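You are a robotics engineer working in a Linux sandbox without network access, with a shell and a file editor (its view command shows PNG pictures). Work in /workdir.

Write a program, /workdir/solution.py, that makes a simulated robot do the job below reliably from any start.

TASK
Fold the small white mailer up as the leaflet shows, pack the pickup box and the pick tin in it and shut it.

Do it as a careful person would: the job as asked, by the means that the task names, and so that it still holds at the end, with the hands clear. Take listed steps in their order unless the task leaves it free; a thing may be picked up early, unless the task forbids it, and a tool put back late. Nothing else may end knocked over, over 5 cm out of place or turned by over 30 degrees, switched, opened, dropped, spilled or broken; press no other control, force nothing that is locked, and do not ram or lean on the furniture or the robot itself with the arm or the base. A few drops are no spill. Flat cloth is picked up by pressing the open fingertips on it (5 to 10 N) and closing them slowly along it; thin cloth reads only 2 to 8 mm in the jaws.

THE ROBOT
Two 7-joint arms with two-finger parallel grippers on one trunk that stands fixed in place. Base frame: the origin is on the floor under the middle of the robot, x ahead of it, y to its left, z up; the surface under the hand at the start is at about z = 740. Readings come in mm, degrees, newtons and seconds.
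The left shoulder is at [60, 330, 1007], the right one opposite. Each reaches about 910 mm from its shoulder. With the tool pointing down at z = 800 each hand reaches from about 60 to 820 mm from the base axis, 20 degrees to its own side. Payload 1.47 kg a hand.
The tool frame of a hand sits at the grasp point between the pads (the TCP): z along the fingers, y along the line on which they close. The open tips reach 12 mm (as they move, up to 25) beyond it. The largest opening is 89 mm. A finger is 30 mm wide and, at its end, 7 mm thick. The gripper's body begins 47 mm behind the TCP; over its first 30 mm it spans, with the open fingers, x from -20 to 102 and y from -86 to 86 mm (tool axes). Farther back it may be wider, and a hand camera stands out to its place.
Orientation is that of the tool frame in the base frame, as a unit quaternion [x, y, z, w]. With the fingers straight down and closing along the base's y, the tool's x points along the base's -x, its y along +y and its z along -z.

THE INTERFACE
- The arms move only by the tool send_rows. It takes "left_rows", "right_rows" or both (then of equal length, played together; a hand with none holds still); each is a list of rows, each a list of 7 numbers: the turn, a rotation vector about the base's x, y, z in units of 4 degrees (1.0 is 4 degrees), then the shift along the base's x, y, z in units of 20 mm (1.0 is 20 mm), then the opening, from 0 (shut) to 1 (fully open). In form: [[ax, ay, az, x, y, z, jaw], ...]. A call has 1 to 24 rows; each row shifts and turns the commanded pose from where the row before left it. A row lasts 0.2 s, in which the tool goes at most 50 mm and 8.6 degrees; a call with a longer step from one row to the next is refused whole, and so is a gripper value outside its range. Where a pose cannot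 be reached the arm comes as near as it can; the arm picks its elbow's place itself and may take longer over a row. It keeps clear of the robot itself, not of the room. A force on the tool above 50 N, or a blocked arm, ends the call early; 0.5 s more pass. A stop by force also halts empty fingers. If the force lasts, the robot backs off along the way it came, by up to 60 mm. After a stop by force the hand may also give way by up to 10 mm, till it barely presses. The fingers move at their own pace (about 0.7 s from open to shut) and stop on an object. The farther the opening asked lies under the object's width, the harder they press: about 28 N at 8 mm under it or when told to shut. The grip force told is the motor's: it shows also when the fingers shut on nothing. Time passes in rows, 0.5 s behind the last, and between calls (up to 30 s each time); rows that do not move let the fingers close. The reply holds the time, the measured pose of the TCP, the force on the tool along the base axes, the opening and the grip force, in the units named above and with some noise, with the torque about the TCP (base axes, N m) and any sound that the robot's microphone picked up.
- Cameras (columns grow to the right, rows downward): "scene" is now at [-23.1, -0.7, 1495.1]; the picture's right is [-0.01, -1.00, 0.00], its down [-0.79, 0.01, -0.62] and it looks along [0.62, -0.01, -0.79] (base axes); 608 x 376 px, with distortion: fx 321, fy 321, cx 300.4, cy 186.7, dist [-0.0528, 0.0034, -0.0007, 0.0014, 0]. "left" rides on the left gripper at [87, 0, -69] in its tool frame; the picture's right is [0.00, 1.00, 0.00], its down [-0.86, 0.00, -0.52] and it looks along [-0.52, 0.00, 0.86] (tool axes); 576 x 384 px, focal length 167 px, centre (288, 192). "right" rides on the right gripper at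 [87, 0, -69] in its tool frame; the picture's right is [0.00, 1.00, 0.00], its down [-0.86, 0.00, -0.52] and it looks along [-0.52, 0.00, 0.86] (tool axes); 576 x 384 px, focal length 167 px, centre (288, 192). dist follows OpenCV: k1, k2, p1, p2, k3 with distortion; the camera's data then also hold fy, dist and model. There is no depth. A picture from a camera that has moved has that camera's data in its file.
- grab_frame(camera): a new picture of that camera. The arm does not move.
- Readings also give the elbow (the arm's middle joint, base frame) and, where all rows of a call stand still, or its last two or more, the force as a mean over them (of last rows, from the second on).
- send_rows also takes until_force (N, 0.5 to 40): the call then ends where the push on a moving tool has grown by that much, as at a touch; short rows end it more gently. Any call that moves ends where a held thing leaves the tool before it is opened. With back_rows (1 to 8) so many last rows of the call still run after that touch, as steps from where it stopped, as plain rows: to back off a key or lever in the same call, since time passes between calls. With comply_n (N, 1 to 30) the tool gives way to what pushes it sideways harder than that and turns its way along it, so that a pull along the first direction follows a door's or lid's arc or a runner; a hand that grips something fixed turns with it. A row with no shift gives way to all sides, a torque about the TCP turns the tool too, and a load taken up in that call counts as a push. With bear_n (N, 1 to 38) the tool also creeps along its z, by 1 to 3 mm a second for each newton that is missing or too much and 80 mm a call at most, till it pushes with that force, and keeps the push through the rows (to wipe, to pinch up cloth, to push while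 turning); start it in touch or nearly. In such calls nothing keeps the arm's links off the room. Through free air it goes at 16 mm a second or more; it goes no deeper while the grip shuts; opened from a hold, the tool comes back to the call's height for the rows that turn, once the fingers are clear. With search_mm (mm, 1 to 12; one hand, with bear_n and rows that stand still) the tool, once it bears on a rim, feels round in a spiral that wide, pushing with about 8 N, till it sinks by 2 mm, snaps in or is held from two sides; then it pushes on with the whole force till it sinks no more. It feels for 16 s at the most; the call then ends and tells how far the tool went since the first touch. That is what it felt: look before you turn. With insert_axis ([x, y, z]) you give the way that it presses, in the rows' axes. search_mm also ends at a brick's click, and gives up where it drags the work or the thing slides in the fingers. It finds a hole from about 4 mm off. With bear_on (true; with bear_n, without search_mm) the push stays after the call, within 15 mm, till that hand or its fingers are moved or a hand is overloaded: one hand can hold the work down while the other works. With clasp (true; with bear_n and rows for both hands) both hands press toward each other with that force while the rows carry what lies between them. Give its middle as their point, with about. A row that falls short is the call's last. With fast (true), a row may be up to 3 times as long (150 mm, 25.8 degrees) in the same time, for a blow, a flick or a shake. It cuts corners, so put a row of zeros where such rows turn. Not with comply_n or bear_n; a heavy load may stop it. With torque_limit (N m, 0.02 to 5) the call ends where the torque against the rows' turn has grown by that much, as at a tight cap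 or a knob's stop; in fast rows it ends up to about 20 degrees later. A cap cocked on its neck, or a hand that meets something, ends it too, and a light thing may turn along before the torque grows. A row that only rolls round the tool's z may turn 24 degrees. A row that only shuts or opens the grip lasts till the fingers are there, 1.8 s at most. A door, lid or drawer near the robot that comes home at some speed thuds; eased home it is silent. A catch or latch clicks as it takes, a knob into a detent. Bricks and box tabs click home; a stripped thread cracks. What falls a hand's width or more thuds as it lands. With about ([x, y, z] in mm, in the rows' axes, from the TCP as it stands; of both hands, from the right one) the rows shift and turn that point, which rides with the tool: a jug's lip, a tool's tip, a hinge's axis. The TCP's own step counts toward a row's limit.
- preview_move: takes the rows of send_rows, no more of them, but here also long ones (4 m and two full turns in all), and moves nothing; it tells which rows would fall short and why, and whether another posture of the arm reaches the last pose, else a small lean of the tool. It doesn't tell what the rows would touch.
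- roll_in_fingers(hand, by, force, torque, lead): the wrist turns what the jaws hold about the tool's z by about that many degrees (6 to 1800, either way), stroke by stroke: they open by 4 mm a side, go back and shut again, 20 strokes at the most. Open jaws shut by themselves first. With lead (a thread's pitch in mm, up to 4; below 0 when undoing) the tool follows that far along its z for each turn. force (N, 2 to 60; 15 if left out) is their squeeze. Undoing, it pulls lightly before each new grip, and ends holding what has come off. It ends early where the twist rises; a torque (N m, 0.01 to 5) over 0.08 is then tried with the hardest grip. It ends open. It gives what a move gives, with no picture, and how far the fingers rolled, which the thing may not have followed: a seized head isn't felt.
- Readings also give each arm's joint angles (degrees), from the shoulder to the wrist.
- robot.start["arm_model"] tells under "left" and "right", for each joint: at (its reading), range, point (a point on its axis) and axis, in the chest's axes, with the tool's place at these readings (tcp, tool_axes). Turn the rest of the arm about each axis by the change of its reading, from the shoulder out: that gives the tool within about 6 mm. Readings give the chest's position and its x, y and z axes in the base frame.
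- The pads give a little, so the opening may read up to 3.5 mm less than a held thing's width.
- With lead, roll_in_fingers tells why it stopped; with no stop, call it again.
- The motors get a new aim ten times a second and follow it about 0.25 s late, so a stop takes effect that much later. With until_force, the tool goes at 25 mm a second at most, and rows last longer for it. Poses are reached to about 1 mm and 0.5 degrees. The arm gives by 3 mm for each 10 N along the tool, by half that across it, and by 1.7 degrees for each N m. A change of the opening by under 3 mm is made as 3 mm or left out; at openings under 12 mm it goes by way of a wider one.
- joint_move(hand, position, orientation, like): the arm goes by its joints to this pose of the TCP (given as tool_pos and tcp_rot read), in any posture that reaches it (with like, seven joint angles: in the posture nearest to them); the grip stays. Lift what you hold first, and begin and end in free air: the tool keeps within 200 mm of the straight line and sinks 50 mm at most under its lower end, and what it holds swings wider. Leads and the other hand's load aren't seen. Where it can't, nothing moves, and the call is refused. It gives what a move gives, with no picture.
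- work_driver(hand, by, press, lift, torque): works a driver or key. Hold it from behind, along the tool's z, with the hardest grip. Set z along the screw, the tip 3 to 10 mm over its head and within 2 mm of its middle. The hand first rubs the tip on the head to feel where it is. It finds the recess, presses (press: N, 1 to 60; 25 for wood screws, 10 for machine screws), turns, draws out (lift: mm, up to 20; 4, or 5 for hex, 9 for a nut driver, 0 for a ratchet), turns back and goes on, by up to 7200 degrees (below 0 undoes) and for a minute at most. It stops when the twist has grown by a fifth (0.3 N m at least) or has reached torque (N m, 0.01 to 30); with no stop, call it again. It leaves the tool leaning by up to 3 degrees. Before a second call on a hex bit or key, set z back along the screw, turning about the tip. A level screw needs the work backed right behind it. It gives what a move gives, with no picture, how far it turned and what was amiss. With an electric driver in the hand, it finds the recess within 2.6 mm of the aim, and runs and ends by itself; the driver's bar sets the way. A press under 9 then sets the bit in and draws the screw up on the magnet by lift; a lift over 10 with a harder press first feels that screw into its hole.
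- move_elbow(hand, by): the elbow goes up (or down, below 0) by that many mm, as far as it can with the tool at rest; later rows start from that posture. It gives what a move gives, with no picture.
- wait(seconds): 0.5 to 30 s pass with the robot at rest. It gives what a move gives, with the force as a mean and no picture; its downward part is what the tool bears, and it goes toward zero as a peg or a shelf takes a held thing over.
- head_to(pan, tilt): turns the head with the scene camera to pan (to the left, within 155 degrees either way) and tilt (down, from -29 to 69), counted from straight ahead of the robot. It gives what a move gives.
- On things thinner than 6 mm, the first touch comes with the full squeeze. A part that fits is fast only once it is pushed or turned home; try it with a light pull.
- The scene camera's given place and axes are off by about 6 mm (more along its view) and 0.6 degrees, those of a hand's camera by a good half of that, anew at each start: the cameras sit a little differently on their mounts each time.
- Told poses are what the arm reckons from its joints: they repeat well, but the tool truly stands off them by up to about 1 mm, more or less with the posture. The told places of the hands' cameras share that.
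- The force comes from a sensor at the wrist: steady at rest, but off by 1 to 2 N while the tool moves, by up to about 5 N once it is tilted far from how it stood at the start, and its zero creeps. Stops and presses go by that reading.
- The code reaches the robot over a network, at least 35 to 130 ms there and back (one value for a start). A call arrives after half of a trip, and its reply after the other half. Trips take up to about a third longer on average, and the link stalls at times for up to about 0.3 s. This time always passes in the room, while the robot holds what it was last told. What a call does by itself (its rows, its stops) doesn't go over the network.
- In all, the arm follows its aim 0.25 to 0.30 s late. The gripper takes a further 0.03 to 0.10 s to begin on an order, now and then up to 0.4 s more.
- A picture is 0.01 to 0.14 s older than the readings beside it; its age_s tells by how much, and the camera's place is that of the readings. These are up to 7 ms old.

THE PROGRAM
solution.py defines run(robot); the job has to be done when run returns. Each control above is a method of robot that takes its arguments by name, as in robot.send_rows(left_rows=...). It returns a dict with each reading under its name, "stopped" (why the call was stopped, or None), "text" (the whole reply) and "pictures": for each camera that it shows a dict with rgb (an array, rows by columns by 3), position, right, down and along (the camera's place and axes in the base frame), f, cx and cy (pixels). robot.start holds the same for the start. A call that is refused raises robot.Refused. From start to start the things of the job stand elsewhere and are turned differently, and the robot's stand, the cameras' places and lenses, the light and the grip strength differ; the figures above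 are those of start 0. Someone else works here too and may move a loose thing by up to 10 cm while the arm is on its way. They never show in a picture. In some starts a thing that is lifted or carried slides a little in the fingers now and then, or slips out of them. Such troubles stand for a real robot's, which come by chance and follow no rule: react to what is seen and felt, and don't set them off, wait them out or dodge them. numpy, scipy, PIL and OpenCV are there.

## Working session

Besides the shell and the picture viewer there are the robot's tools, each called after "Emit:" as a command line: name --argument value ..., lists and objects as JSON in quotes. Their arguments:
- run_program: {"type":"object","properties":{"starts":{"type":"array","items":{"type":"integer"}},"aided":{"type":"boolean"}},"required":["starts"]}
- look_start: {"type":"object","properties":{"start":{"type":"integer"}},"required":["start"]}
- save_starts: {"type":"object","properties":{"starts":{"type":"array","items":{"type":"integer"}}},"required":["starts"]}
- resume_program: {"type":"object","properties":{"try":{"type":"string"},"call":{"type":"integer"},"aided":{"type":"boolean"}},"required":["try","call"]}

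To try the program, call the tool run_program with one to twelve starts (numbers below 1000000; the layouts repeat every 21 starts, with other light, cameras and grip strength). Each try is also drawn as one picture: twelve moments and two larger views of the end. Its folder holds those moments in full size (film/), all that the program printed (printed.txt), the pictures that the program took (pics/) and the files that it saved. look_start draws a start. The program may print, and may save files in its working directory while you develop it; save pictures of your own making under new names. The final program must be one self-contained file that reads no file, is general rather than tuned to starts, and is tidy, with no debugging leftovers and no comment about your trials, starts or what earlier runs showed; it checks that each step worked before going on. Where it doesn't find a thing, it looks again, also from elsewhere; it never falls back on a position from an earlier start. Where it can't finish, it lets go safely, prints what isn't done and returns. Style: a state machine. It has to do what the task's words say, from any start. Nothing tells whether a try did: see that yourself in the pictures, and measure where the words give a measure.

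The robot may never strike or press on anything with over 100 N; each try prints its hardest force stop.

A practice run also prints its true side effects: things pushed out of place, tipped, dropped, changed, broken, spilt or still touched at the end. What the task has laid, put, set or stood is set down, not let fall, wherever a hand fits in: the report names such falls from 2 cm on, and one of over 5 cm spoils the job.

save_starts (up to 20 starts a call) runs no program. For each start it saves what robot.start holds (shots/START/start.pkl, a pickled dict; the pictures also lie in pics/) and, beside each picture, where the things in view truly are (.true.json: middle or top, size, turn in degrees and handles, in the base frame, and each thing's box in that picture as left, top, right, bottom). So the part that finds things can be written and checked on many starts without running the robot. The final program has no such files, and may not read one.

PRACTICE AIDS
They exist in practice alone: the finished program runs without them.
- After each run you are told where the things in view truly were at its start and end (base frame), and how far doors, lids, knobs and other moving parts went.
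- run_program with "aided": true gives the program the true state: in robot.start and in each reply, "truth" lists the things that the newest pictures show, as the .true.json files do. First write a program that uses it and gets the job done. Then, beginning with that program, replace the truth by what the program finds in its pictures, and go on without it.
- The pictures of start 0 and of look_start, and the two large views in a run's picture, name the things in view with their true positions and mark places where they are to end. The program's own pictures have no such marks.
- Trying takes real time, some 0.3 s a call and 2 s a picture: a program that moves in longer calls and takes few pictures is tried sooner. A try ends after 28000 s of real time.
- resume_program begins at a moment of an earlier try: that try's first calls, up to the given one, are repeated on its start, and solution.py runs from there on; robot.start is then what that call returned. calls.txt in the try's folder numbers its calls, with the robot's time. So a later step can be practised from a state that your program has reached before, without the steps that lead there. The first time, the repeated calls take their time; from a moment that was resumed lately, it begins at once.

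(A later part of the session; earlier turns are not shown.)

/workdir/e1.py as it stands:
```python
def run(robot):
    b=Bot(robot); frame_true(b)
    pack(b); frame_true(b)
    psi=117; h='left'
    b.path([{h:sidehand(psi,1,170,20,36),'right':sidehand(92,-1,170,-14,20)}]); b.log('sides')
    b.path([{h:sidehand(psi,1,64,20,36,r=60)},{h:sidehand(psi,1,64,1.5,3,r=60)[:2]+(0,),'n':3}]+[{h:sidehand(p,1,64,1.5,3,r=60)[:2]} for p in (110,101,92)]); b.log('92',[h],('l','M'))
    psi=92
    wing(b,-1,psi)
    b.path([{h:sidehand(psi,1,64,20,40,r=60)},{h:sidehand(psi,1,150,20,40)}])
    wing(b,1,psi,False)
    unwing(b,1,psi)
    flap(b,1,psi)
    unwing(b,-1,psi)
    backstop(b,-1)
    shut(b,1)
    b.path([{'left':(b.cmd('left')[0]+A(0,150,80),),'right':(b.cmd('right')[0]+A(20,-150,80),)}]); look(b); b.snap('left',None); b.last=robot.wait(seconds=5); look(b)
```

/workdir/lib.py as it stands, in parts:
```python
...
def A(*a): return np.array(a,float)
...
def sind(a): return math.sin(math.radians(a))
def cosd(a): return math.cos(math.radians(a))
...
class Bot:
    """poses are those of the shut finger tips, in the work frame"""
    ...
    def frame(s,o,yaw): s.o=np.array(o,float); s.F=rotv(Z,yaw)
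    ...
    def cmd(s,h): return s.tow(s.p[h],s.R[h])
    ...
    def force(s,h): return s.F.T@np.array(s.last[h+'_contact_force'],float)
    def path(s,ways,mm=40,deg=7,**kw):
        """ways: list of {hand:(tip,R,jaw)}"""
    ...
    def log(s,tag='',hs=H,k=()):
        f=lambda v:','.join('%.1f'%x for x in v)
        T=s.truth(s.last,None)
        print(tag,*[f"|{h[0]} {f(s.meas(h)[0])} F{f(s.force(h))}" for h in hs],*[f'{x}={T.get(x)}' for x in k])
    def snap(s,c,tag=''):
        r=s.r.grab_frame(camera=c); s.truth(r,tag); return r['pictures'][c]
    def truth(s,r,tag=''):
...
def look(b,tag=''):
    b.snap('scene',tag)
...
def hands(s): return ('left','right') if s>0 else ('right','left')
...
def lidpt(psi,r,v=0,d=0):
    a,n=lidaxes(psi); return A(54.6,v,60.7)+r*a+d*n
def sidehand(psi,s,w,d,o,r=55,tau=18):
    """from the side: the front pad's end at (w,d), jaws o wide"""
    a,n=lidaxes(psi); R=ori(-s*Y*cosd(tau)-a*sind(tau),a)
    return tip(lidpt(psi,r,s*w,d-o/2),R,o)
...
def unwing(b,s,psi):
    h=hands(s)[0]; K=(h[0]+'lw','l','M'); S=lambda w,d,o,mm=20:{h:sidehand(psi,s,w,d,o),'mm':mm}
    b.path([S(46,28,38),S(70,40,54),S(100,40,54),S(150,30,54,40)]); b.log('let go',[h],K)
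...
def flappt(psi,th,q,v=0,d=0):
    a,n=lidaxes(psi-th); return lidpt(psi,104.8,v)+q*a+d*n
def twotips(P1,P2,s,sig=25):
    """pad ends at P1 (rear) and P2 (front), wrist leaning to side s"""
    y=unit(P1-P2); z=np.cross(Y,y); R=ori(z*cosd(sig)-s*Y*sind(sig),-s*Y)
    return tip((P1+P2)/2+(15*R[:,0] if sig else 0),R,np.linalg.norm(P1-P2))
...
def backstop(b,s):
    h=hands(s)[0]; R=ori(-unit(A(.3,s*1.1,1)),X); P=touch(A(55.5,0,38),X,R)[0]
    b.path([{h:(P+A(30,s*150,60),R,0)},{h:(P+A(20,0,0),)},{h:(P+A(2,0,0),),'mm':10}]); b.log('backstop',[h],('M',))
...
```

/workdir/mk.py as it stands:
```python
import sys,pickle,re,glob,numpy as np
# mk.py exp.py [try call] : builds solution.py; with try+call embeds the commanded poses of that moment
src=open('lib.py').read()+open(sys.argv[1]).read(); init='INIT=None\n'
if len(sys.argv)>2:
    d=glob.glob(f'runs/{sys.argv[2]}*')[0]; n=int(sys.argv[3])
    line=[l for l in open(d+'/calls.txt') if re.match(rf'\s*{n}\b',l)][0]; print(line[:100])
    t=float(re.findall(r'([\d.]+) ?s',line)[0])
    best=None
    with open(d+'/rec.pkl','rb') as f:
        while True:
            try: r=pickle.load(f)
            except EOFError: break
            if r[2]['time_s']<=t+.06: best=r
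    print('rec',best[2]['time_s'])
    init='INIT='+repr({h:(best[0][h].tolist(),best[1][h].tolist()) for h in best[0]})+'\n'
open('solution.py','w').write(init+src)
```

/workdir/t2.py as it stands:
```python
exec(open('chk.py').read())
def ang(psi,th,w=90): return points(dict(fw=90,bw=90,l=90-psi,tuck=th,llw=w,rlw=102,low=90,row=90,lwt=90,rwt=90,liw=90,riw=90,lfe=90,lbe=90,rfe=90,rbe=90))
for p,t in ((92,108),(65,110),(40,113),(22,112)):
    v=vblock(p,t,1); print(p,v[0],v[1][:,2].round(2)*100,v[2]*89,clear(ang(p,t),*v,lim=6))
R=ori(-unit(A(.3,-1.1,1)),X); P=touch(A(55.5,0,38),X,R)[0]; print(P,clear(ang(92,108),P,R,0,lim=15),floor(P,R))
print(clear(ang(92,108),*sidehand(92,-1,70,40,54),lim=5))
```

```bash
cd /workdir; sed -i 's/A(.3,s\*1.1,1)/A(.55,s*1.1,1)/' lib.py; sed -i 's/A(.3,-1.1,1)/A(.55,-1.1,1)/' t2.py; python3 t2.py | tail -2; python3 mk.py e1.py 038 121
```

```text
[69.6  3.9 34.5] bw:tip-1:-0 l:block:-3 rlw:block:-4 row:body:13 {'cam': 59, 'block': 103, 'flare': 32, 'tip': 26}
rlw:tip-1:-3
121 242.3 s grab_frame

rec 242.3
```

Emit:
resume_program --try "038_start16" --call 121 --aided true

```text
start 16: the program ran to its end; ended at 312 s after 25 calls; force stops 1, the hardest at 50 N; side effects: pk box lid is still touched; pk box flap is still touched; picture: runs/041_start16/film.png
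truly, at the start (base frame, mm): small white mailer middle [471.0, -55.0, 741.0], turned -97.0 degrees; pickup box middle [539.0, 278.0, 749.0], turned -98.0 degrees; small white mailer inside top [475.0, -56.0, 743.0], turned -97.0 degrees; pick tin middle [532.0, -305.0, 748.0], turned 9.0 degrees; small white mailer left inner wall middle [494.0, 127.0, 741.0], turned to 0.0 degrees (shut 90.0, open 0.0); small white mailer left wall top middle [490.0, 95.0, 741.0], turned to 0.0 degrees (shut 90.0, open 0.0); small white mailer left front ear middle [403.0, 63.0, 741.0], turned to -0.0 degrees (shut 90.0, open 0.0); small white mailer left outer wall middle [486.0, 62.0, 741.0], turned to -0.0 degrees (shut 90.0, open 0.0); small white mailer right inner wall middle [449.0, -237.0, 741.0], turned to 0.0 degrees (shut 90.0, open 0.0); small white mailer right wall top middle [453.0, -205.0, 741.0], turned to 0.0 degrees (shut 90.0, open 0.0); small white mailer right outer wall middle [457.0, -172.0, 741.0], turned to -0.0 degrees (shut 90.0, open 0.0); small white mailer right front ear middle [376.0, -153.0, 741.0], turned to -0.0 degrees (shut 90.0, open 0.0); small white mailer left back ear middle [566.0, 43.0, 741.0], turned to 0.0 degrees (shut 90.0, open 0.0); small white mailer right back ear middle [539.0, -173.0, 741.0], turned to 0.0 degrees (shut 90.0, open 0.0); small white mailer front wall middle [389.0, -45.0, 741.0], turned to 0.0 degrees (shut 90.0, open 0.0); small white mailer left lid wing middle [648.0, 22.0, 741.0], turned to 0.0 degrees (shut 90.0, open 0.0)
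truly, at the end (base frame, mm): small white mailer middle [434.0, -3.0, 742.0], turned -96.0 degrees; pickup box middle [432.0, -19.0, 752.0], turned 175.0 degrees; small white mailer inside top [438.0, -4.0, 743.0], turned -96.0 degrees; pick tin middle [437.0, 46.0, 751.0], turned 54.0 degrees; small white mailer tuck flap middle [422.0, -2.0, 872.0], turned to 115.7 degrees (shut 90.0, open 0.0); small white mailer lid middle [462.0, -6.0, 847.0], turned to 27.0 degrees (shut 90.0, open 0.0); small white mailer right lid wing middle [436.0, -76.0, 837.0], turned to 103.2 degrees (shut 90.0, open 0.0); small white mailer back wall middle [487.0, -9.0, 771.0], turned to 90.9 degrees (shut 90.0, open 0.0); small white mailer left lid wing middle [451.0, 76.0, 837.0], turned to 80.4 degrees (shut 90.0, open 0.0); small white mailer right wall top middle [425.0, -88.0, 801.0], turned to 81.0 degrees (shut 90.0, open 0.0); small white mailer front wall middle [380.0, 2.0, 771.0], turned to 89.5 degrees (shut 90.0, open 0.0); small white mailer left wall top middle [442.0, 82.0, 800.0], turned to 95.1 degrees (shut 90.0, open 0.0); small white mailer right inner wall middle [426.0, -84.0, 773.0], turned to 98.2 degrees (shut 90.0, open 0.0); small white mailer right outer wall middle [425.0, -91.0, 771.0], turned to 89.6 degrees (shut 90.0, open 0.0); small white mailer left inner wall middle [442.0, 78.0, 771.0], turned to 85.3 degrees (shut 90.0, open 0.0); small white mailer left outer wall middle [442.0, 85.0, 771.0], turned to 89.6 degrees (shut 90.0, open 0.0)
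truly, parts that move: small white mailer left inner wall turns from 90 (shut) to 0 (open) degrees: 0 at the start, 0 to 87.1 on the way, 85.3 at the end; small white mailer left wall top turns from 90 (shut) to 0 (open) degrees: 0 at the start, 0 to 95.7 on the way, 95.1 at the end; small white mailer left front ear turns from 90 (shut) to 0 (open) degrees: -0 at the start, -0 to -0 on the way, -0 at the end; small white mailer left outer wall turns from 90 (shut) to 0 (open) degrees: -0 at the start, -0 to 89.6 on the way, 89.6 at the end; small white mailer right inner wall turns from 90 (shut) to 0 (open) degrees: 0 at the start, 0 to 98.3 on the way, 98.2 at the end; small white mailer right wall top turns from 90 (shut) to 0 (open) degrees: 0 at the start, 0 to 81 on the way, 81 at the end; small white mailer right outer wall turns from 90 (shut) to 0 (open) degrees: -0 at the start, -0 to 89.6 on the way, 89.6 at the end; small white mailer right front ear turns from 90 (shut) to 0 (open) degrees: -0 at the start, -0 to -0 on the way, -0 at the end
gripped |l 62.4,286.7,6.3 F0.3,0.1,-0.6 |r 55.9,-295.5,4.5 F0.4,-0.5,-0.6
49.7 42.1
tin |r 4.3,12.9,7.8 F0.3,-0.2,-0.3
pushed |r 4.3,-231.1,130.1 F0.8,-0.6,-0.3
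box |l 3.2,-15.9,8.9 F0.1,0.0,-0.9
   T  M=476,-9,741/0/0 bw=89.0 fw=89.1 l=-26.8 liw=87.0 low=89.5 lwt=92.3 riw=98.3 row=89.6 rwt=80.9 tuck=-0.7
[(array([ 5., 48., 11.]), 56.0, 0), (array([  4., -16.,  12.]), -180.0, 0)]
sides |l 77.1,170.0,110.7 F-2.1,1.7,-0.1 |r 80.8,-171.0,114.7 F0.3,-0.2,-0.3
92 |l 55.6,64.6,120.0 F-2.7,2.0,-0.5 l=-3.1 M=476,-6,742/0/0
145 |r 50.5,-44.4,115.7 F0.0,-1.8,0.1 rlw=147.0 l=-3.3 M=476,-6,742/0/0
squeezed |r 53.8,-44.3,115.7 F0.8,0.2,0.2 rlw=172.0 l=-3.4 M=476,-7,742/0/0
8.1 27.9
145 |l 49.1,44.2,115.7 F-2.8,2.7,-0.5 llw=147.6 l=-4.1 M=476,-7,742/0/0
squeezed |l 49.1,44.7,115.9 F-3.7,1.4,-0.2 llw=155.1 l=-4.1 M=476,-6,742/-1/0
22.4 1.0
let go |l 52.1,147.5,114.6 F-2.0,1.6,-0.6 llw=81.2 l=-3.5 M=479,-3,741/-3/0
95 |l 48.2,-14.7,167.4 F1.2,-1.9,5.1 tuck=50.0 l=-2.2 M=477,-3,741/-2/0
V |l 47.1,-13.7,158.5 F4.3,-1.7,7.2 tuck=41.1 l=-2.3 M=477,-3,741/-2/0
let go |r 53.2,-147.8,114.4 F1.0,-0.5,0.0 rlw=103.4 l=3.7 M=449,-5,742/-5/0
backstop |r 71.6,3.6,34.3 F0.7,-0.4,-0.5 M=449,-4,742/-5/0
psi50 |l -12.9,-18.5,136.7 F-1.0,-5.3,16.9 |r 71.5,3.4,34.3 F0.3,-0.4,0.0 tuck=63.3 l=28.1 llw=81.1 rlw=103.3 M=444,-7,741/-3/0
psi32 |l -24.4,-15.4,111.7 F3.6,0.5,19.8 |r 71.4,3.5,34.3 F0.3,-0.3,0.0 tuck=109.5 l=27.9 llw=80.4 rlw=103.3 M=437,-3,742/-2/0
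   >> stopped in row 2 (left hand): the force on the tool passed its limit at 50 N (the readings are from after the stop); the commanded pose is now the measured one
FORCE |l -21.7,-15.2,113.8 F-2.9,2.6,3.1 |r 71.8,3.4,34.2 F1.0,-0.5,-0.4
```

```bash
cd /workdir; cat runs/041*/calls.txt | tail -26; ls runs/041*/film; python3 - <<'EOF'
import cv2,glob,numpy as np
im=cv2.imread('/workdir/runs/041_start16/film.png'); cv2.imwrite('/workdir/v/a.png',im[600:])
EOF
```

```text
121 242.3 s grab_frame
122 247.5 s joint_move
123 251.8 s joint_move
124 254.8 s send_rows
125 258.6 s send_rows
126 263.7 s send_rows
127 268.3 s send_rows
128 269.7 s send_rows
129 269.8 s grab_frame
130 271.9 s send_rows
131 271.9 s grab_frame
132 275.5 s send_rows
133 279.1 s send_rows
134 282.8 s send_rows
135 284.4 s send_rows
136 286.2 s send_rows
137 289.9 s send_rows
138 291.1 s send_rows
139 293.1 s send_rows
140 298.0 s send_rows
141 299.8 s send_rows
142 301.8 s send_rows
143 306.6 s send_rows
144 308.9 s send_rows
145 310.9 s send_rows
146 312.1 s send_rows
00_242s.png
01_242s.png
02_242s.png
03_259s.png
04_259s.png
05_272s.png
06_272s.png
07_286s.png
08_286s.png
09_302s.png
10_302s.png
11_312s.png
```

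View /workdir/v/a.png

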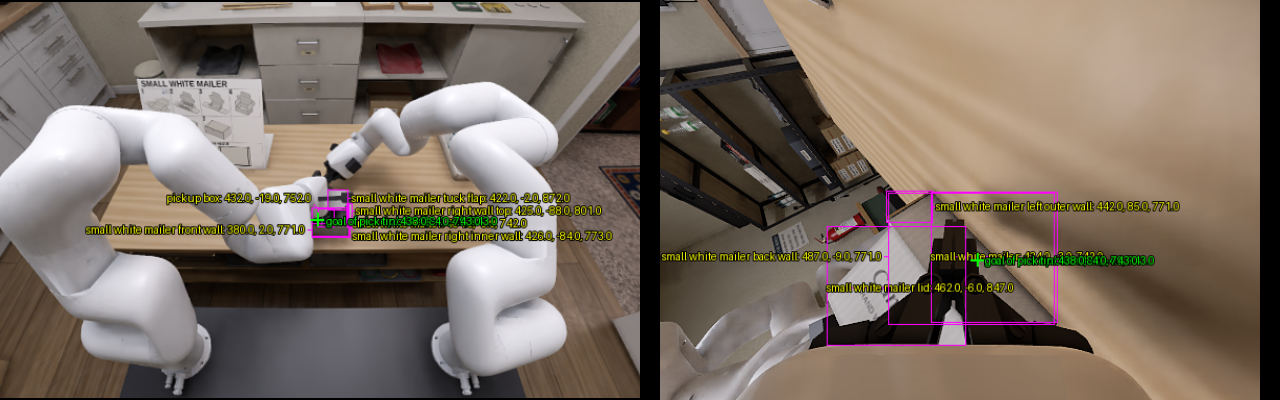

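```bash
cd /workdir; python3 - <<'EOF'
import pickle,numpy as np
from scipy.spatial.transform import Rotation as Rot
np.set_printoptions(precision=2,suppress=True,linewidth=200)
f=open('/workdir/runs/041_start16/rec.pkl','rb')
while True:
    try: p,R,r=pickle.load(f)
    except EOFError: break
    if r['time_s']>292 and r['time_s']<303:
        print(r['time_s'],r['left_tool_pos'],Rot.from_quat(r['left_tcp_rot']).as_matrix().T.ravel(),r['left_width'],r['left_grip_force'],r['left_contact_force'],r['left_moment'],r['left_joint angles'],r['right_contact_force'])
        T=r['truth']; T=T['things'] if isinstance(T,dict) else T
        print([ (t['name'][19:],t.get('centre'),t.get('now'),t.get('handles'),t.get('pivot')) for t in T if 'tuck' in t['name'] or t['name'].endswith('lid')])
EOF
python3 - <<'EOF'
import cv2,numpy as np
ims=[cv2.imread('/workdir/runs/041_start16/film/'+f) for f in ('07_286s.png','09_302s.png')]
print(ims[0].shape)
h,w=ims[0].shape[:2]
cv2.imwrite('/workdir/v/a.png',np.hstack([cv2.resize(i[h//5:h*3//4,w//3:w*2//3],None,fx=3,fy=3,interpolation=cv2.INTER_CUBIC) for i in ims]))
EOF
```

```text
293.1 [528.4, 161.3, 862.0] [ 0.04 -0.31  0.95 -1.    0.    0.04 -0.01 -0.95 -0.31] 53.6 0.1 [-2.0, 1.6, -0.6] [-0.11, -0.17, 0.36] [-17.7, 27.8, 12.6, 120.1, 70.7, 74.2, -143.1] [0.6, -0.8, 0.5]
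[('lid', [534.0, -7.0, 853.0], -3.5, None, [532.0, -7.0, 800.0]), ('tuck flap', [538.0, -7.0, 931.0], -0.6, [[539.0, -7.0, 949.0]], [536.0, -7.0, 905.0])]
298.0 [529.7, -13.5, 928.4] [ 0.11 -0.91  0.41 -0.97 -0.    0.25 -0.23 -0.42 -0.88] 58.5 0.6 [1.2, -1.9, 5.1] [0.07, 0.04, 0.08] [10.5, 25.0, 18.8, 95.6, 23.7, 63.1, -70.2] [-1.7, 0.6, 1.0]
[('tuck flap', [514.0, -5.0, 922.0], 50.0, [[500.0, -4.0, 934.0]], [533.0, -5.0, 905.0]), ('lid', [532.0, -5.0, 853.0], -2.2, None, [531.0, -5.0, 800.0])]
299.8 [534.0, -12.5, 917.3] [ 0.22 -0.9   0.37 -0.86 -0.    0.5  -0.45 -0.43 -0.78] 41.1 2.3 [4.3, -1.7, 7.2] [0.09, -0.03, 0.0] [9.5, 38.0, 18.7, 78.7, 24.4, 80.8, -64.4] [-2.6, 1.0, 0.6]
[('tuck flap', [516.0, -5.0, 925.0], 41.1, [[505.0, -4.0, 939.0]], [533.0, -5.0, 905.0]), ('lid', [532.0, -5.0, 853.0], -2.3, None, [530.0, -5.0, 800.0])]
301.8 [531.3, -11.6, 911.5] [ 0.22 -0.91  0.36 -0.86 -0.    0.51 -0.46 -0.42 -0.78] 37.7 0.0 [0.4, -0.4, -0.1] [0.05, -0.08, 0.01] [9.5, 38.1, 18.7, 79.5, 24.4, 80.5, -64.6] [1.0, -0.5, 0.0]
[('tuck flap', [482.0, -7.0, 928.0], 22.5, [[473.0, -7.0, 944.0]], [493.0, -8.0, 905.0]), ('lid', [498.0, -9.0, 853.0], 3.7, None, [502.0, -9.0, 801.0])]
(400, 640, 3)
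```

View /workdir/v/a.png

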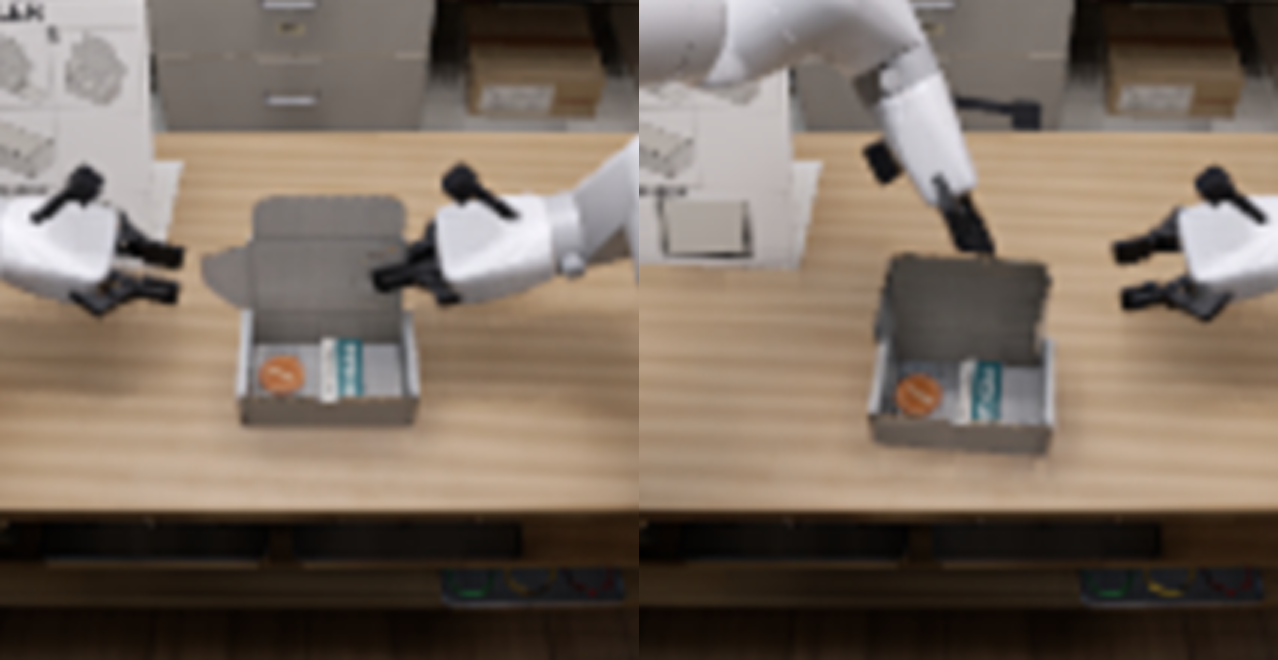

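```bash
cd /workdir; cat > e1.py <<'EOF'
def flap(b,s,psi,sig=0):
    h=hands(s)[0]; K=('tuck','l','M')
    def at(t,k,l,o=56):
        P2=flappt(psi,t,36,0,-1.5-k); return {h:twotips(P2+o*A(cosd(l),0,-sind(l)),P2,s,sig),'mm':15}
    p=at(0,22,0,20)[h]
    b.path([{h:(p[0]+A(0,s*120,40),p[1],p[2])}]); b.log('up',[h],K)
    b.path([{h:(p[0]+A(0,0,40),)},at(0,22,0,20)]); b.log('behind',[h],K)
    for a in ((10,7,0,40),(30,7,0),(50,7,0),(75,6,8),(95,2,15)):
        b.path([at(*a)]); b.log(str(a[0]),[h],K)
    b.snap(h,None)
    b.path([{h:vblock(psi,108,s),'mm':10}]); b.log('V',[h],K)
def vblock(psi,th,s,r=78,q=33): return twotips(lidpt(psi,r,0,-1.5),flappt(psi,th,q,0,-1.5),s,0)
def run(robot):
    b=Bot(robot); b.frame((476,-7,740),0); b.j['right']=0; b.truth(b.last)
    psi=92
    flap(b,1,psi)
EOF
python3 mk.py e1.py 041 139
```

```text
139 293.1 s send_rows

rec 293.1
```

Emit:
resume_program --try "041_start16" --call 139 --aided true

```text
start 16: the program ran to its end; ended at 306 s after 9 calls; force stops 0; side effects: pk box lid is still touched; pk box right dust is still touched; pk box flap is still touched; picture: runs/042_start16/film.png
truly, at the start (base frame, mm): small white mailer middle [471.0, -55.0, 741.0], turned -97.0 degrees; pickup box middle [539.0, 278.0, 749.0], turned -98.0 degrees; small white mailer inside top [475.0, -56.0, 743.0], turned -97.0 degrees; pick tin middle [532.0, -305.0, 748.0], turned 9.0 degrees; small white mailer left inner wall middle [494.0, 127.0, 741.0], turned to 0.0 degrees (shut 90.0, open 0.0); small white mailer left wall top middle [490.0, 95.0, 741.0], turned to 0.0 degrees (shut 90.0, open 0.0); small white mailer left front ear middle [403.0, 63.0, 741.0], turned to -0.0 degrees (shut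 90.0, open 0.0); small white mailer left outer wall middle [486.0, 62.0, 741.0], turned to -0.0 degrees (shut 90.0, open 0.0); small white mailer right inner wall middle [449.0, -237.0, 741.0], turned to 0.0 degrees (shut 90.0, open 0.0); small white mailer right wall top middle [453.0, -205.0, 741.0], turned to 0.0 degrees (shut 90.0, open 0.0); small white mailer right outer wall middle [457.0, -172.0, 741.0], turned to -0.0 degrees (shut 90.0, open 0.0); small white mailer right front ear middle [376.0, -153.0, 741.0], turned to -0.0 degrees (shut 90.0, open 0.0); small white mailer left back ear middle [566.0, 43.0, 741.0], turned to 0.0 degrees (shut 90.0, open 0.0); small white mailer right back ear middle [539.0, -173.0, 741.0], turned to 0.0 degrees (shut 90.0, open 0.0); small white mailer front wall middle [389.0, -45.0, 741.0], turned to 0.0 degrees (shut 90.0, open 0.0); small white mailer left lid wing middle [648.0, 22.0, 741.0], turned to 0.0 degrees (shut 90.0, open 0.0)
truly, at the end (base frame, mm): small white mailer middle [474.0, -6.0, 741.0], turned -90.0 degrees; pickup box middle [474.0, -23.0, 752.0], turned -179.0 degrees; small white mailer inside top [478.0, -6.0, 743.0], turned -90.0 degrees; pick tin middle [474.0, 42.0, 751.0], turned 58.0 degrees; small white mailer right lid wing middle [527.0, -61.0, 854.0], turned to 172.0 degrees (shut 90.0, open 0.0); small white mailer tuck flap middle [517.0, -6.0, 926.0], turned to 36.9 degrees (shut 90.0, open 0.0); small white mailer lid middle [530.0, -6.0, 853.0], turned to -3.1 degrees (shut 90.0, open 0.0); small white mailer right wall top middle [475.0, -91.0, 801.0], turned to 81.0 degrees (shut 90.0, open 0.0); small white mailer left lid wing middle [508.0, 74.0, 854.0], turned to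 81.2 degrees (shut 90.0, open 0.0); small white mailer right inner wall middle [475.0, -87.0, 773.0], turned to 98.2 degrees (shut 90.0, open 0.0); small white mailer right outer wall middle [475.0, -95.0, 771.0], turned to 89.6 degrees (shut 90.0, open 0.0); small white mailer back wall middle [528.0, -6.0, 771.0], turned to 90.7 degrees (shut 90.0, open 0.0); small white mailer left wall top middle [474.0, 79.0, 800.0], turned to 92.2 degrees (shut 90.0, open 0.0); small white mailer front wall middle [420.0, -6.0, 771.0], turned to 89.4 degrees (shut 90.0, open 0.0); small white mailer left inner wall middle [474.0, 75.0, 771.0], turned to 87.1 degrees (shut 90.0, open 0.0); fittings tray middle [475.0, -100.0, 578.0], turned -90.0 degrees
truly, parts that move: small white mailer left inner wall turns from 90 (shut) to 0 (open) degrees: 0 at the start, 0 to 87.1 on the way, 87.1 at the end; small white mailer left wall top turns from 90 (shut) to 0 (open) degrees: 0 at the start, 0 to 92.3 on the way, 92.2 at the end; small white mailer left front ear turns from 90 (shut) to 0 (open) degrees: -0 at the start, -0 to -0 on the way, -0 at the end; small white mailer left outer wall turns from 90 (shut) to 0 (open) degrees: -0 at the start, -0 to 89.5 on the way, 89.5 at the end; small white mailer right inner wall turns from 90 (shut) to 0 (open) degrees: 0 at the start, 0 to 98.3 on the way, 98.2 at the end; small white mailer right wall top turns from 90 (shut) to 0 (open) degrees: 0 at the start, 0 to 81 on the way, 81 at the end; small white mailer right outer wall turns from 90 (shut) to 0 (open) degrees: -0 at the start, -0 to 89.6 on the way, 89.6 at the end; small white mailer right front ear turns from 90 (shut) to 0 (open) degrees: -0 at the start, -0 to -0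 on the way, -0 at the end
   T  M=479,-3,741/-3/0 bw=90.9 fw=89.4 l=-3.5 liw=87.1 llw=81.2 low=89.5 lwt=92.2 riw=98.2 rlw=172.0 row=89.6 rwt=81.0 tuck=-0.6
up |l 92.2,120.1,241.2 F0.1,0.0,0.2 tuck=-0.6 l=-3.4 M=479,-4,741/-3/0
behind |l 92.4,0.8,201.3 F-0.4,-0.1,0.6 tuck=-0.6 l=-3.4 M=479,-4,742/-3/0
10 |l 82.0,2.2,201.4 F2.6,0.8,-0.8 tuck=10.0 l=-2.4 M=477,-3,742/-2/0
30 |l 78.2,2.5,197.6 F4.3,0.6,-0.8 tuck=16.7 l=-2.5 M=474,-6,742/1/0
50 |l 66.8,2.3,193.5 F3.8,1.6,1.0 tuck=25.8 l=-2.5 M=474,-6,741/1/0
75 |l 54.0,0.9,178.8 F2.3,0.3,4.7 tuck=33.7 l=-2.8 M=474,-6,741/1/0
95 |l 49.1,0.6,160.0 F2.4,-0.2,4.8 tuck=39.7 l=-3.1 M=474,-6,741/1/0
V |l 43.6,0.2,153.4 F4.1,-0.9,8.3 tuck=36.9 l=-3.1 M=474,-6,741/0/0
```

```bash
cd /workdir
cat >> lib.py <<'EOF'
def flap(b,s,psi):
    h=hands(s)[0]; K=('tuck','l','M')
    def at(t,k,l,o=40):
        P=flappt(psi,t,37,0,-1.5-k); return {h:twotips(P,P-o*A(cosd(l),0,-sind(l)),s,0),'mm':15}
    p=at(0,20,0)[h]
    b.path([{h:(p[0]+A(0,s*120,40),p[1],p[2])},{h:(p[0]+A(0,0,40),)},at(0,20,0),at(0,3,0)]); b.log('behind',[h],K)
    for ws in (((15,0,0),(30,0,0)),((50,0,0),(70,0,0)),((85,0,-8),(102,0,-15))):
        b.path([at(*a) for a in ws]); b.log(str(ws[-1][0]),[h],K)
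    b.path([at(75,0,0),at(50,5,5),at(40,12,10)]); b.log('rest',[h],K)
    def at(t,k,l,o=50):
        P=flappt(psi,t,33,0,-1.5-k); return {h:twotips(P+o*A(cosd(l),0,-sind(l)),P,s,0),'mm':15}
    b.path([at(45,10,15),at(60,3,15),at(80,0,15),at(95,0,18)]); b.log('95',[h],K)
    b.path([{h:vblock(psi,108,s),'mm':10}]); b.log('V',[h],K)
def vblock(psi,th,s,r=78,q=33): return twotips(lidpt(psi,r,0,-1.5),flappt(psi,th,q,0,-1.5),s,0)
def shut(b,s):
    h=hands(s)[0]; K=('tuck','l','llw','rlw','M')
    for ws in (((80,110),(65,110)),((50,112),),((40,113),),((32,113),),((27,113),(22,112))):
        b.path([{h:vblock(p,t,s),'mm':12} for p,t in ws]); b.log(f'psi{ws[-1][0]}',H,K)
        if np.linalg.norm(b.force(h))>20: return
    def top(p,l):
        P1=lidpt(p,78,0,-1.5); return {h:twotips(P1,P1+62*A(-cosd(l),0,sind(l)),s,0),'mm':8}
    b.path([top(22,-12),top(20,0),top(10,0)]); b.log('10',H,K)
    b.path([top(0,0),top(-2,0)|{'n':3}]); b.log('down',H,K)
    b.path([top(10,0),top(40,0)|{'mm':20}]); b.log('off',H,K)
EOF
cat > e1.py <<'EOF'
def run(robot):
    b=Bot(robot); b.frame((476,-7,740),0); b.j['right']=0; b.truth(b.last)
    psi=92
    flap(b,1,psi)
    unwing(b,-1,psi)
    backstop(b,-1)
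    shut(b,1)
    b.path([{'left':(b.cmd('left')[0]+A(0,150,80),),'right':(b.cmd('right')[0]+A(20,-150,80),)}]); look(b); b.snap('left',None); b.last=robot.wait(seconds=5); look(b)
EOF
python3 mk.py e1.py 041 139
```

```text
139 293.1 s send_rows

rec 293.1
```

Emit:
resume_program --try "041_start16" --call 139 --aided true

```text
start 16: the program ran to its end; ended at 326 s after 18 calls; force stops 0; side effects: none; picture: runs/043_start16/film.png
truly, at the start (base frame, mm): small white mailer middle [471.0, -55.0, 741.0], turned -97.0 degrees; pickup box middle [539.0, 278.0, 749.0], turned -98.0 degrees; small white mailer inside top [475.0, -56.0, 743.0], turned -97.0 degrees; pick tin middle [532.0, -305.0, 748.0], turned 9.0 degrees; small white mailer left inner wall middle [494.0, 127.0, 741.0], turned to 0.0 degrees (shut 90.0, open 0.0); small white mailer left wall top middle [490.0, 95.0, 741.0], turned to 0.0 degrees (shut 90.0, open 0.0); small white mailer left front ear middle [403.0, 63.0, 741.0], turned to -0.0 degrees (shut 90.0, open 0.0); small white mailer left outer wall middle [486.0, 62.0, 741.0], turned to -0.0 degrees (shut 90.0, open 0.0); small white mailer right inner wall middle [449.0, -237.0, 741.0], turned to 0.0 degrees (shut 90.0, open 0.0); small white mailer right wall top middle [453.0, -205.0, 741.0], turned to 0.0 degrees (shut 90.0, open 0.0); small white mailer right outer wall middle [457.0, -172.0, 741.0], turned to -0.0 degrees (shut 90.0, open 0.0); small white mailer right front ear middle [376.0, -153.0, 741.0], turned to -0.0 degrees (shut 90.0, open 0.0); small white mailer left back ear middle [566.0, 43.0, 741.0], turned to 0.0 degrees (shut 90.0, open 0.0); small white mailer right back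 ear middle [539.0, -173.0, 741.0], turned to 0.0 degrees (shut 90.0, open 0.0); small white mailer front wall middle [389.0, -45.0, 741.0], turned to 0.0 degrees (shut 90.0, open 0.0); small white mailer left lid wing middle [648.0, 22.0, 741.0], turned to 0.0 degrees (shut 90.0, open 0.0)
truly, at the end (base frame, mm): small white mailer middle [455.0, 84.0, 742.0], turned -91.0 degrees; pickup box middle [452.0, 67.0, 752.0], turned 180.0 degrees; small white mailer inside top [459.0, 84.0, 743.0], turned -91.0 degrees; pick tin middle [452.0, 134.0, 751.0], turned 56.0 degrees; small white mailer tuck flap middle [473.0, 84.0, 913.0], turned to 66.1 degrees (shut 90.0, open 0.0); small white mailer left lid wing middle [482.0, 164.0, 851.0], turned to 80.9 degrees (shut 90.0, open 0.0); small white mailer lid middle [503.0, 84.0, 853.0], turned to 4.2 degrees (shut 90.0, open 0.0); small white mailer left wall top middle [455.0, 170.0, 800.0], turned to 95.0 degrees (shut 90.0, open 0.0); small white mailer right lid wing middle [481.0, 12.0, 851.0], turned to 103.3 degrees (shut 90.0, open 0.0); small white mailer left inner wall middle [455.0, 166.0, 771.0], turned to 85.4 degrees (shut 90.0, open 0.0); small white mailer left outer wall middle [455.0, 173.0, 771.0], turned to 89.6 degrees (shut 90.0, open 0.0); small white mailer front wall middle [400.0, 85.0, 771.0], turned to 89.5 degrees (shut 90.0, open 0.0); small white mailer back wall middle [508.0, 84.0, 771.0], turned to 91.1 degrees (shut 90.0, open 0.0); small white mailer right wall top middle [454.0, -1.0, 801.0], turned to 81.0 degrees (shut 90.0, open 0.0); small white mailer right inner wall middle [454.0, 3.0, 773.0], turned to 98.2 degrees (shut 90.0, open 0.0); small white mailer right outer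 wall middle [454.0, -4.0, 771.0], turned to 89.6 degrees (shut 90.0, open 0.0)
truly, parts that move: small white mailer left inner wall turns from 90 (shut) to 0 (open) degrees: 0 at the start, 0 to 87.1 on the way, 85.4 at the end; small white mailer left wall top turns from 90 (shut) to 0 (open) degrees: 0 at the start, 0 to 96.1 on the way, 95 at the end; small white mailer left front ear turns from 90 (shut) to 0 (open) degrees: -0 at the start, -0 to -0 on the way, -0 at the end; small white mailer left outer wall turns from 90 (shut) to 0 (open) degrees: -0 at the start, -0 to 89.6 on the way, 89.6 at the end; small white mailer right inner wall turns from 90 (shut) to 0 (open) degrees: 0 at the start, 0 to 98.2 on the way, 98.2 at the end; small white mailer right wall top turns from 90 (shut) to 0 (open) degrees: 0 at the start, 0 to 81 on the way, 81 at the end; small white mailer right outer wall turns from 90 (shut) to 0 (open) degrees: -0 at the start, -0 to 89.6 on the way, 89.6 at the end; small white mailer right front ear turns from 90 (shut) to 0 (open) degrees: -0 at the start, -0 to -0 on the way, -0 at the end
   T  M=479,-3,741/-3/0 bw=90.9 fw=89.4 l=-3.5 liw=87.1 llw=81.2 low=89.5 lwt=92.2 riw=98.2 rlw=172.0 row=89.6 rwt=81.0 tuck=-0.6
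behind |l 43.3,0.9,201.1 F0.8,0.1,0.0 tuck=1.6 l=-3.2 M=479,-4,742/-3/0
30 |l 24.7,2.2,199.7 F5.3,0.2,1.1 tuck=16.9 l=-2.2 M=475,-6,741/0/0
70 |l 5.4,0.9,183.6 F2.2,1.3,4.2 tuck=60.1 l=-2.8 M=475,-6,741/0/0
102 |l 2.8,0.2,157.8 F0.8,1.3,3.3 tuck=96.8 l=-3.3 M=476,-6,741/0/0
rest |l 25.4,0.8,205.5 F0.1,-0.4,0.4 tuck=47.8 l=-3.7 M=476,-6,741/0/0
95 |l 47.6,0.4,157.1 F1.1,-0.4,4.0 tuck=92.3 l=-3.4 M=476,-6,741/0/0
V |l 42.1,0.7,149.8 F2.2,-0.2,4.7 tuck=103.0 l=-3.3 M=477,-6,741/-1/0
let go |r 52.9,-147.4,114.5 F0.8,-0.7,-0.3 rlw=103.5 l=-2.5 M=477,-6,741/-1/0
backstop |r 71.3,3.7,33.6 F1.0,-0.1,-0.2 M=477,-7,741/-1/0
psi65 |l 3.0,0.4,132.9 F0.2,-0.3,1.4 |r 71.3,3.7,34.5 F0.6,-0.2,-0.1 tuck=106.7 l=23.9 llw=81.1 rlw=103.4 M=477,-7,741/0/0
psi50 |l -8.5,-0.5,125.2 F3.5,1.7,11.9 |r 71.2,3.7,34.6 F0.3,-0.2,0.2 tuck=115.7 l=27.6 llw=81.1 rlw=103.4 M=471,-8,742/0/1
psi40 |l -12.4,-0.5,121.7 F6.2,5.3,25.1 |r 71.2,3.8,34.6 F0.4,-0.2,0.0 tuck=115.8 l=27.7 llw=80.9 rlw=103.4 M=471,-8,742/0/1
   >> stopped in row 4 (left hand): the held thing left the tool; the commanded pose is now the measured one
   T  M=455,84,742/-1/0 bw=91.1 fw=89.5 l=4.2 liw=85.4 llw=80.9 low=89.6 lwt=95.0 riw=98.2 rlw=103.3 row=89.6 rwt=81.0 tuck=66.1
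   T  M=455,84,742/-1/0 bw=91.1 fw=89.5 l=4.2 liw=85.4 llw=80.9 low=89.6 lwt=95.0 riw=98.2 rlw=103.3 row=89.6 rwt=81.0 tuck=66.1
```

```bash
cd /workdir
cat > e1.py <<'EOF'
def flap(b,s,psi):
    h=hands(s)[0]; K=('tuck','l','M')
    def at(t,k,l,o=40):
        P=flappt(psi,t,37,0,-1.5-k); return {h:twotips(P,P-o*A(cosd(l),0,-sind(l)),s,0),'mm':15}
    p=at(0,20,20)[h]
    b.path([{h:(p[0]+A(0,s*120,40),p[1],p[2])},{h:(p[0]+A(0,0,40),)},at(0,20,20),at(0,3,20),at(15,0,20),at(30,0,15),at(50,0,5),at(70,0,0),at(85,0,-8),at(104,0,-15)]); b.log('102',[h],K)
    b.path([at(75,0,0),at(50,5,5),at(40,12,10)]); b.log('rest',[h],K)
    def at(t,k,l,o=50):
        P=flappt(psi,t,33,0,-1.5-k); return {h:twotips(P+o*A(cosd(l),0,-sind(l)),P,s,0),'mm':15}
    b.path([at(45,10,15),at(60,3,15),at(80,0,15),at(95,0,18),{h:vblock(psi,108,s),'mm':10}]); b.log('V',[h],K)
def run(robot):
    b=Bot(robot); b.frame((476,-7,740),0); b.j['right']=0; b.truth(b.last)
    psi=92; h='left'
    b.path([{h:sidehand(psi,1,44,17,22)},{h:sidehand(psi,1,44,14,15.5),'n':3}]); b.log('sq',[h],('llw',)); print(b.last['left_width'])
    unwing(b,1,psi)
    flap(b,1,psi)
    unwing(b,-1,psi)
    backstop(b,-1)
    shut(b,1)
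    b.path([{'left':(b.cmd('left')[0]+A(0,0,80),)},{'left':(b.cmd('left')[0]+A(0,150,80),),'right':(b.cmd('right')[0]+A(20,-150,80),)}]); look(b); b.snap('left',None); b.last=robot.wait(seconds=5); look(b)
EOF
python3 mk.py e1.py 041 137
```

```text
137 289.9 s send_rows

rec 289.9
```

Emit:
resume_program --try "041_start16" --call 137 --aided true

```text
start 16: the program ran to its end; ended at 332 s after 22 calls; force stops 0; side effects: none; picture: runs/044_start16/film.png
truly, at the start (base frame, mm): small white mailer middle [471.0, -55.0, 741.0], turned -97.0 degrees; pickup box middle [539.0, 278.0, 749.0], turned -98.0 degrees; small white mailer inside top [475.0, -56.0, 743.0], turned -97.0 degrees; pick tin middle [532.0, -305.0, 748.0], turned 9.0 degrees; small white mailer left inner wall middle [494.0, 127.0, 741.0], turned to 0.0 degrees (shut 90.0, open 0.0); small white mailer left wall top middle [490.0, 95.0, 741.0], turned to 0.0 degrees (shut 90.0, open 0.0); small white mailer left front ear middle [403.0, 63.0, 741.0], turned to -0.0 degrees (shut 90.0, open 0.0); small white mailer left outer wall middle [486.0, 62.0, 741.0], turned to -0.0 degrees (shut 90.0, open 0.0); small white mailer right inner wall middle [449.0, -237.0, 741.0], turned to 0.0 degrees (shut 90.0, open 0.0); small white mailer right wall top middle [453.0, -205.0, 741.0], turned to 0.0 degrees (shut 90.0, open 0.0); small white mailer right outer wall middle [457.0, -172.0, 741.0], turned to -0.0 degrees (shut 90.0, open 0.0); small white mailer right front ear middle [376.0, -153.0, 741.0], turned to -0.0 degrees (shut 90.0, open 0.0); small white mailer left back ear middle [566.0, 43.0, 741.0], turned to 0.0 degrees (shut 90.0, open 0.0); small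 white mailer right back ear middle [539.0, -173.0, 741.0], turned to 0.0 degrees (shut 90.0, open 0.0); small white mailer front wall middle [389.0, -45.0, 741.0], turned to 0.0 degrees (shut 90.0, open 0.0); small white mailer left lid wing middle [648.0, 22.0, 741.0], turned to 0.0 degrees (shut 90.0, open 0.0)
truly, at the end (base frame, mm): small white mailer middle [476.0, -9.0, 741.0], turned -90.0 degrees; pickup box middle [475.0, -26.0, 752.0], turned -180.0 degrees; small white mailer inside top [480.0, -9.0, 743.0], turned -90.0 degrees; pick tin middle [475.0, 41.0, 751.0], turned 57.0 degrees; small white mailer right lid wing middle [479.0, -81.0, 825.0], turned to 103.2 degrees (shut 90.0, open 0.0); small white mailer right wall top middle [476.0, -94.0, 801.0], turned to 81.1 degrees (shut 90.0, open 0.0); small white mailer left lid wing middle [479.0, 69.0, 825.0], turned to 87.4 degrees (shut 90.0, open 0.0); small white mailer right outer wall middle [476.0, -97.0, 771.0], turned to 89.6 degrees (shut 90.0, open 0.0); small white mailer right inner wall middle [476.0, -90.0, 773.0], turned to 98.1 degrees (shut 90.0, open 0.0); small white mailer tuck flap middle [436.0, -9.0, 888.0], turned to 22.5 degrees (shut 90.0, open 0.0); small white mailer left wall top middle [476.0, 77.0, 800.0], turned to 92.2 degrees (shut 90.0, open 0.0); small white mailer lid middle [495.0, -9.0, 839.0], turned to 43.4 degrees (shut 90.0, open 0.0); small white mailer back wall middle [530.0, -9.0, 771.0], turned to 89.3 degrees (shut 90.0, open 0.0); small white mailer left outer wall middle [476.0, 80.0, 771.0], turned to 89.5 degrees (shut 90.0, open 0.0); small white mailer front wall middle [422.0, -9.0, 771.0], turned to 89.7 degrees (shut 90.0, open 0.0);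 fittings tray middle [475.0, -100.0, 578.0], turned -90.0 degrees
truly, parts that move: small white mailer left inner wall turns from 90 (shut) to 0 (open) degrees: 0 at the start, 0 to 87.1 on the way, 87.1 at the end; small white mailer left wall top turns from 90 (shut) to 0 (open) degrees: 0 at the start, 0 to 92.3 on the way, 92.2 at the end; small white mailer left front ear turns from 90 (shut) to 0 (open) degrees: -0 at the start, -0 to -0 on the way, -0 at the end; small white mailer left outer wall turns from 90 (shut) to 0 (open) degrees: -0 at the start, -0 to 89.5 on the way, 89.5 at the end; small white mailer right inner wall turns from 90 (shut) to 0 (open) degrees: 0 at the start, 0 to 98.3 on the way, 98.1 at the end; small white mailer right wall top turns from 90 (shut) to 0 (open) degrees: 0 at the start, 0 to 81.1 on the way, 81.1 at the end; small white mailer right outer wall turns from 90 (shut) to 0 (open) degrees: -0 at the start, -0 to 89.6 on the way, 89.6 at the end; small white mailer right front ear turns from 90 (shut) to 0 (open) degrees: -0 at the start, -0 to -0 on the way, -0 at the end
   T  M=476,-7,742/0/0 bw=90.9 fw=89.4 l=-4.1 liw=87.1 llw=147.6 low=89.5 lwt=92.2 riw=98.2 rlw=172.0 row=89.6 rwt=81.0 tuck=-0.6
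sq |l 49.5,44.6,115.9 F-1.3,-0.2,-0.2 llw=160.4
16.1
let go |l 52.5,148.1,114.7 F-2.3,1.6,0.0 llw=85.2 l=-4.1 M=476,-7,742/-1/0
102 |l 2.8,-0.0,156.5 F1.1,0.8,4.2 tuck=99.1 l=-3.3 M=474,-7,741/0/0
rest |l 25.6,0.4,206.2 F0.2,-0.2,0.5 tuck=48.6 l=-3.8 M=476,-7,742/0/0
V |l 41.4,0.2,149.5 F1.9,0.0,4.4 tuck=103.6 l=-3.3 M=476,-7,741/0/0
let go |r 53.2,-147.4,114.5 F1.1,-0.4,-0.3 rlw=103.5 l=-2.8 M=476,-7,741/0/0
backstop |r 71.0,3.7,34.0 F0.5,-0.4,-0.1 M=476,-7,741/0/0
psi65 |l 2.8,0.6,132.6 F0.3,-0.6,1.6 |r 71.1,3.6,34.1 F0.7,-0.4,-0.1 tuck=109.4 l=23.3 llw=85.2 rlw=103.4 M=475,-7,741/0/0
psi50 |l -13.4,0.6,117.3 F-1.2,1.0,2.9 |r 71.1,3.7,34.2 F0.8,-0.1,-0.1 tuck=110.6 l=37.7 llw=86.9 rlw=103.4 M=476,-7,741/0/0
psi40 |l -21.5,0.4,104.6 F-1.3,0.2,1.8 |r 71.2,3.6,34.2 F0.5,0.0,-0.1 tuck=109.6 l=48.3 llw=87.9 rlw=103.3 M=478,-7,741/0/0
psi32 |l -27.0,0.1,93.4 F-1.0,0.6,1.7 |r 71.3,3.5,34.3 F1.0,-0.3,0.1 tuck=108.5 l=56.6 llw=88.1 rlw=103.3 M=478,-7,741/0/0
psi22 |l -32.1,-0.1,79.2 F-1.8,1.3,2.1 |r 71.4,3.5,34.3 F1.6,-0.4,0.3 tuck=107.6 l=66.3 llw=88.4 rlw=103.3 M=478,-7,741/0/0
10 |l -59.6,-1.9,71.9 F-9.4,-0.6,4.6 |r 77.1,1.5,34.6 F9.6,0.4,-0.2 tuck=0.2 l=86.2 llw=88.8 rlw=103.3 M=480,-10,747/0/5
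down |l -61.3,-2.2,57.7 F-11.5,1.8,8.8 |r 78.0,0.7,35.1 F10.7,-0.2,0.0 tuck=-10.7 l=90.3 llw=88.9 rlw=103.3 M=484,-11,741/0/0
off |l -40.5,-1.8,109.4 F-6.2,-0.4,5.3 |r 76.3,0.4,33.7 F8.3,-0.9,-3.2 tuck=33.6 l=66.4 llw=88.3 rlw=103.3 M=476,-11,752/0/12
   >> stopped in row 3 (left hand): the held thing left the tool; the commanded pose is now the measured one
   T  M=476,-9,741/0/0 bw=89.3 fw=89.7 l=43.4 liw=87.1 llw=87.4 low=89.5 lwt=92.2 riw=98.1 rlw=103.2 row=89.6 rwt=81.1 tuck=22.5
   T  M=476,-9,741/0/0 bw=89.3 fw=89.7 l=43.4 liw=87.1 llw=87.4 low=89.5 lwt=92.2 riw=98.1 rlw=103.2 row=89.6 rwt=81.1 tuck=22.5
```

```bash
cd /workdir; cat runs/044*/calls.txt | tail -17 | head -12; sed -n '1,10p' e1.py >> lib.py; cat > e1.py <<'EOF'
def shut(b,s):
    h=hands(s)[0]; K=('tuck','l','llw','rlw','M')
    b.path([{h:vblock(p,t,s),'mm':12} for p,t in ((50,113),(40,115),(32,116),(26,116),(21,115))]); b.log('21',H,K)
    def top(p,l):
        P1=lidpt(p,78,0,-1.5); return {h:twotips(P1,P1+36*A(-cosd(l),0,sind(l)),s,0),'mm':6}
    b.path([top(16,-27),top(10,-13)]); b.log('10',H,K)
    b.path([top(4,4),top(0,12)]); b.log('0',H,K)
    b.path([top(-4,12)|{'n':3}]); b.log('down',H,K)
    b.path([top(10,12),top(40,12)|{'mm':20}]); b.log('off',H,K)
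def run(robot):
    b=Bot(robot); b.frame((476,-7,740),0); b.j['right']=0; b.truth(b.last)
    shut(b,1)
    b.path([{'left':(b.cmd('left')[0]+A(0,0,80),)},{'left':(b.cmd('left')[0]+A(0,150,80),),'right':(b.cmd('right')[0]+A(20,-150,80),)}]); look(b); b.snap('left',None); b.last=robot.wait(seconds=5); look(b)
EOF
python3 mk.py e1.py 044 145
```

```text
143 304.6 s send_rows
144 306.6 s send_rows
145 311.5 s send_rows
146 313.1 s send_rows
147 314.4 s send_rows
148 315.4 s send_rows
149 316.4 s send_rows
150 317.5 s send_rows
151 319.9 s send_rows
152 321.5 s send_rows
153 323.4 s send_rows
154 324.7 s send_rows
145 311.5 s send_rows

rec 311.5
```

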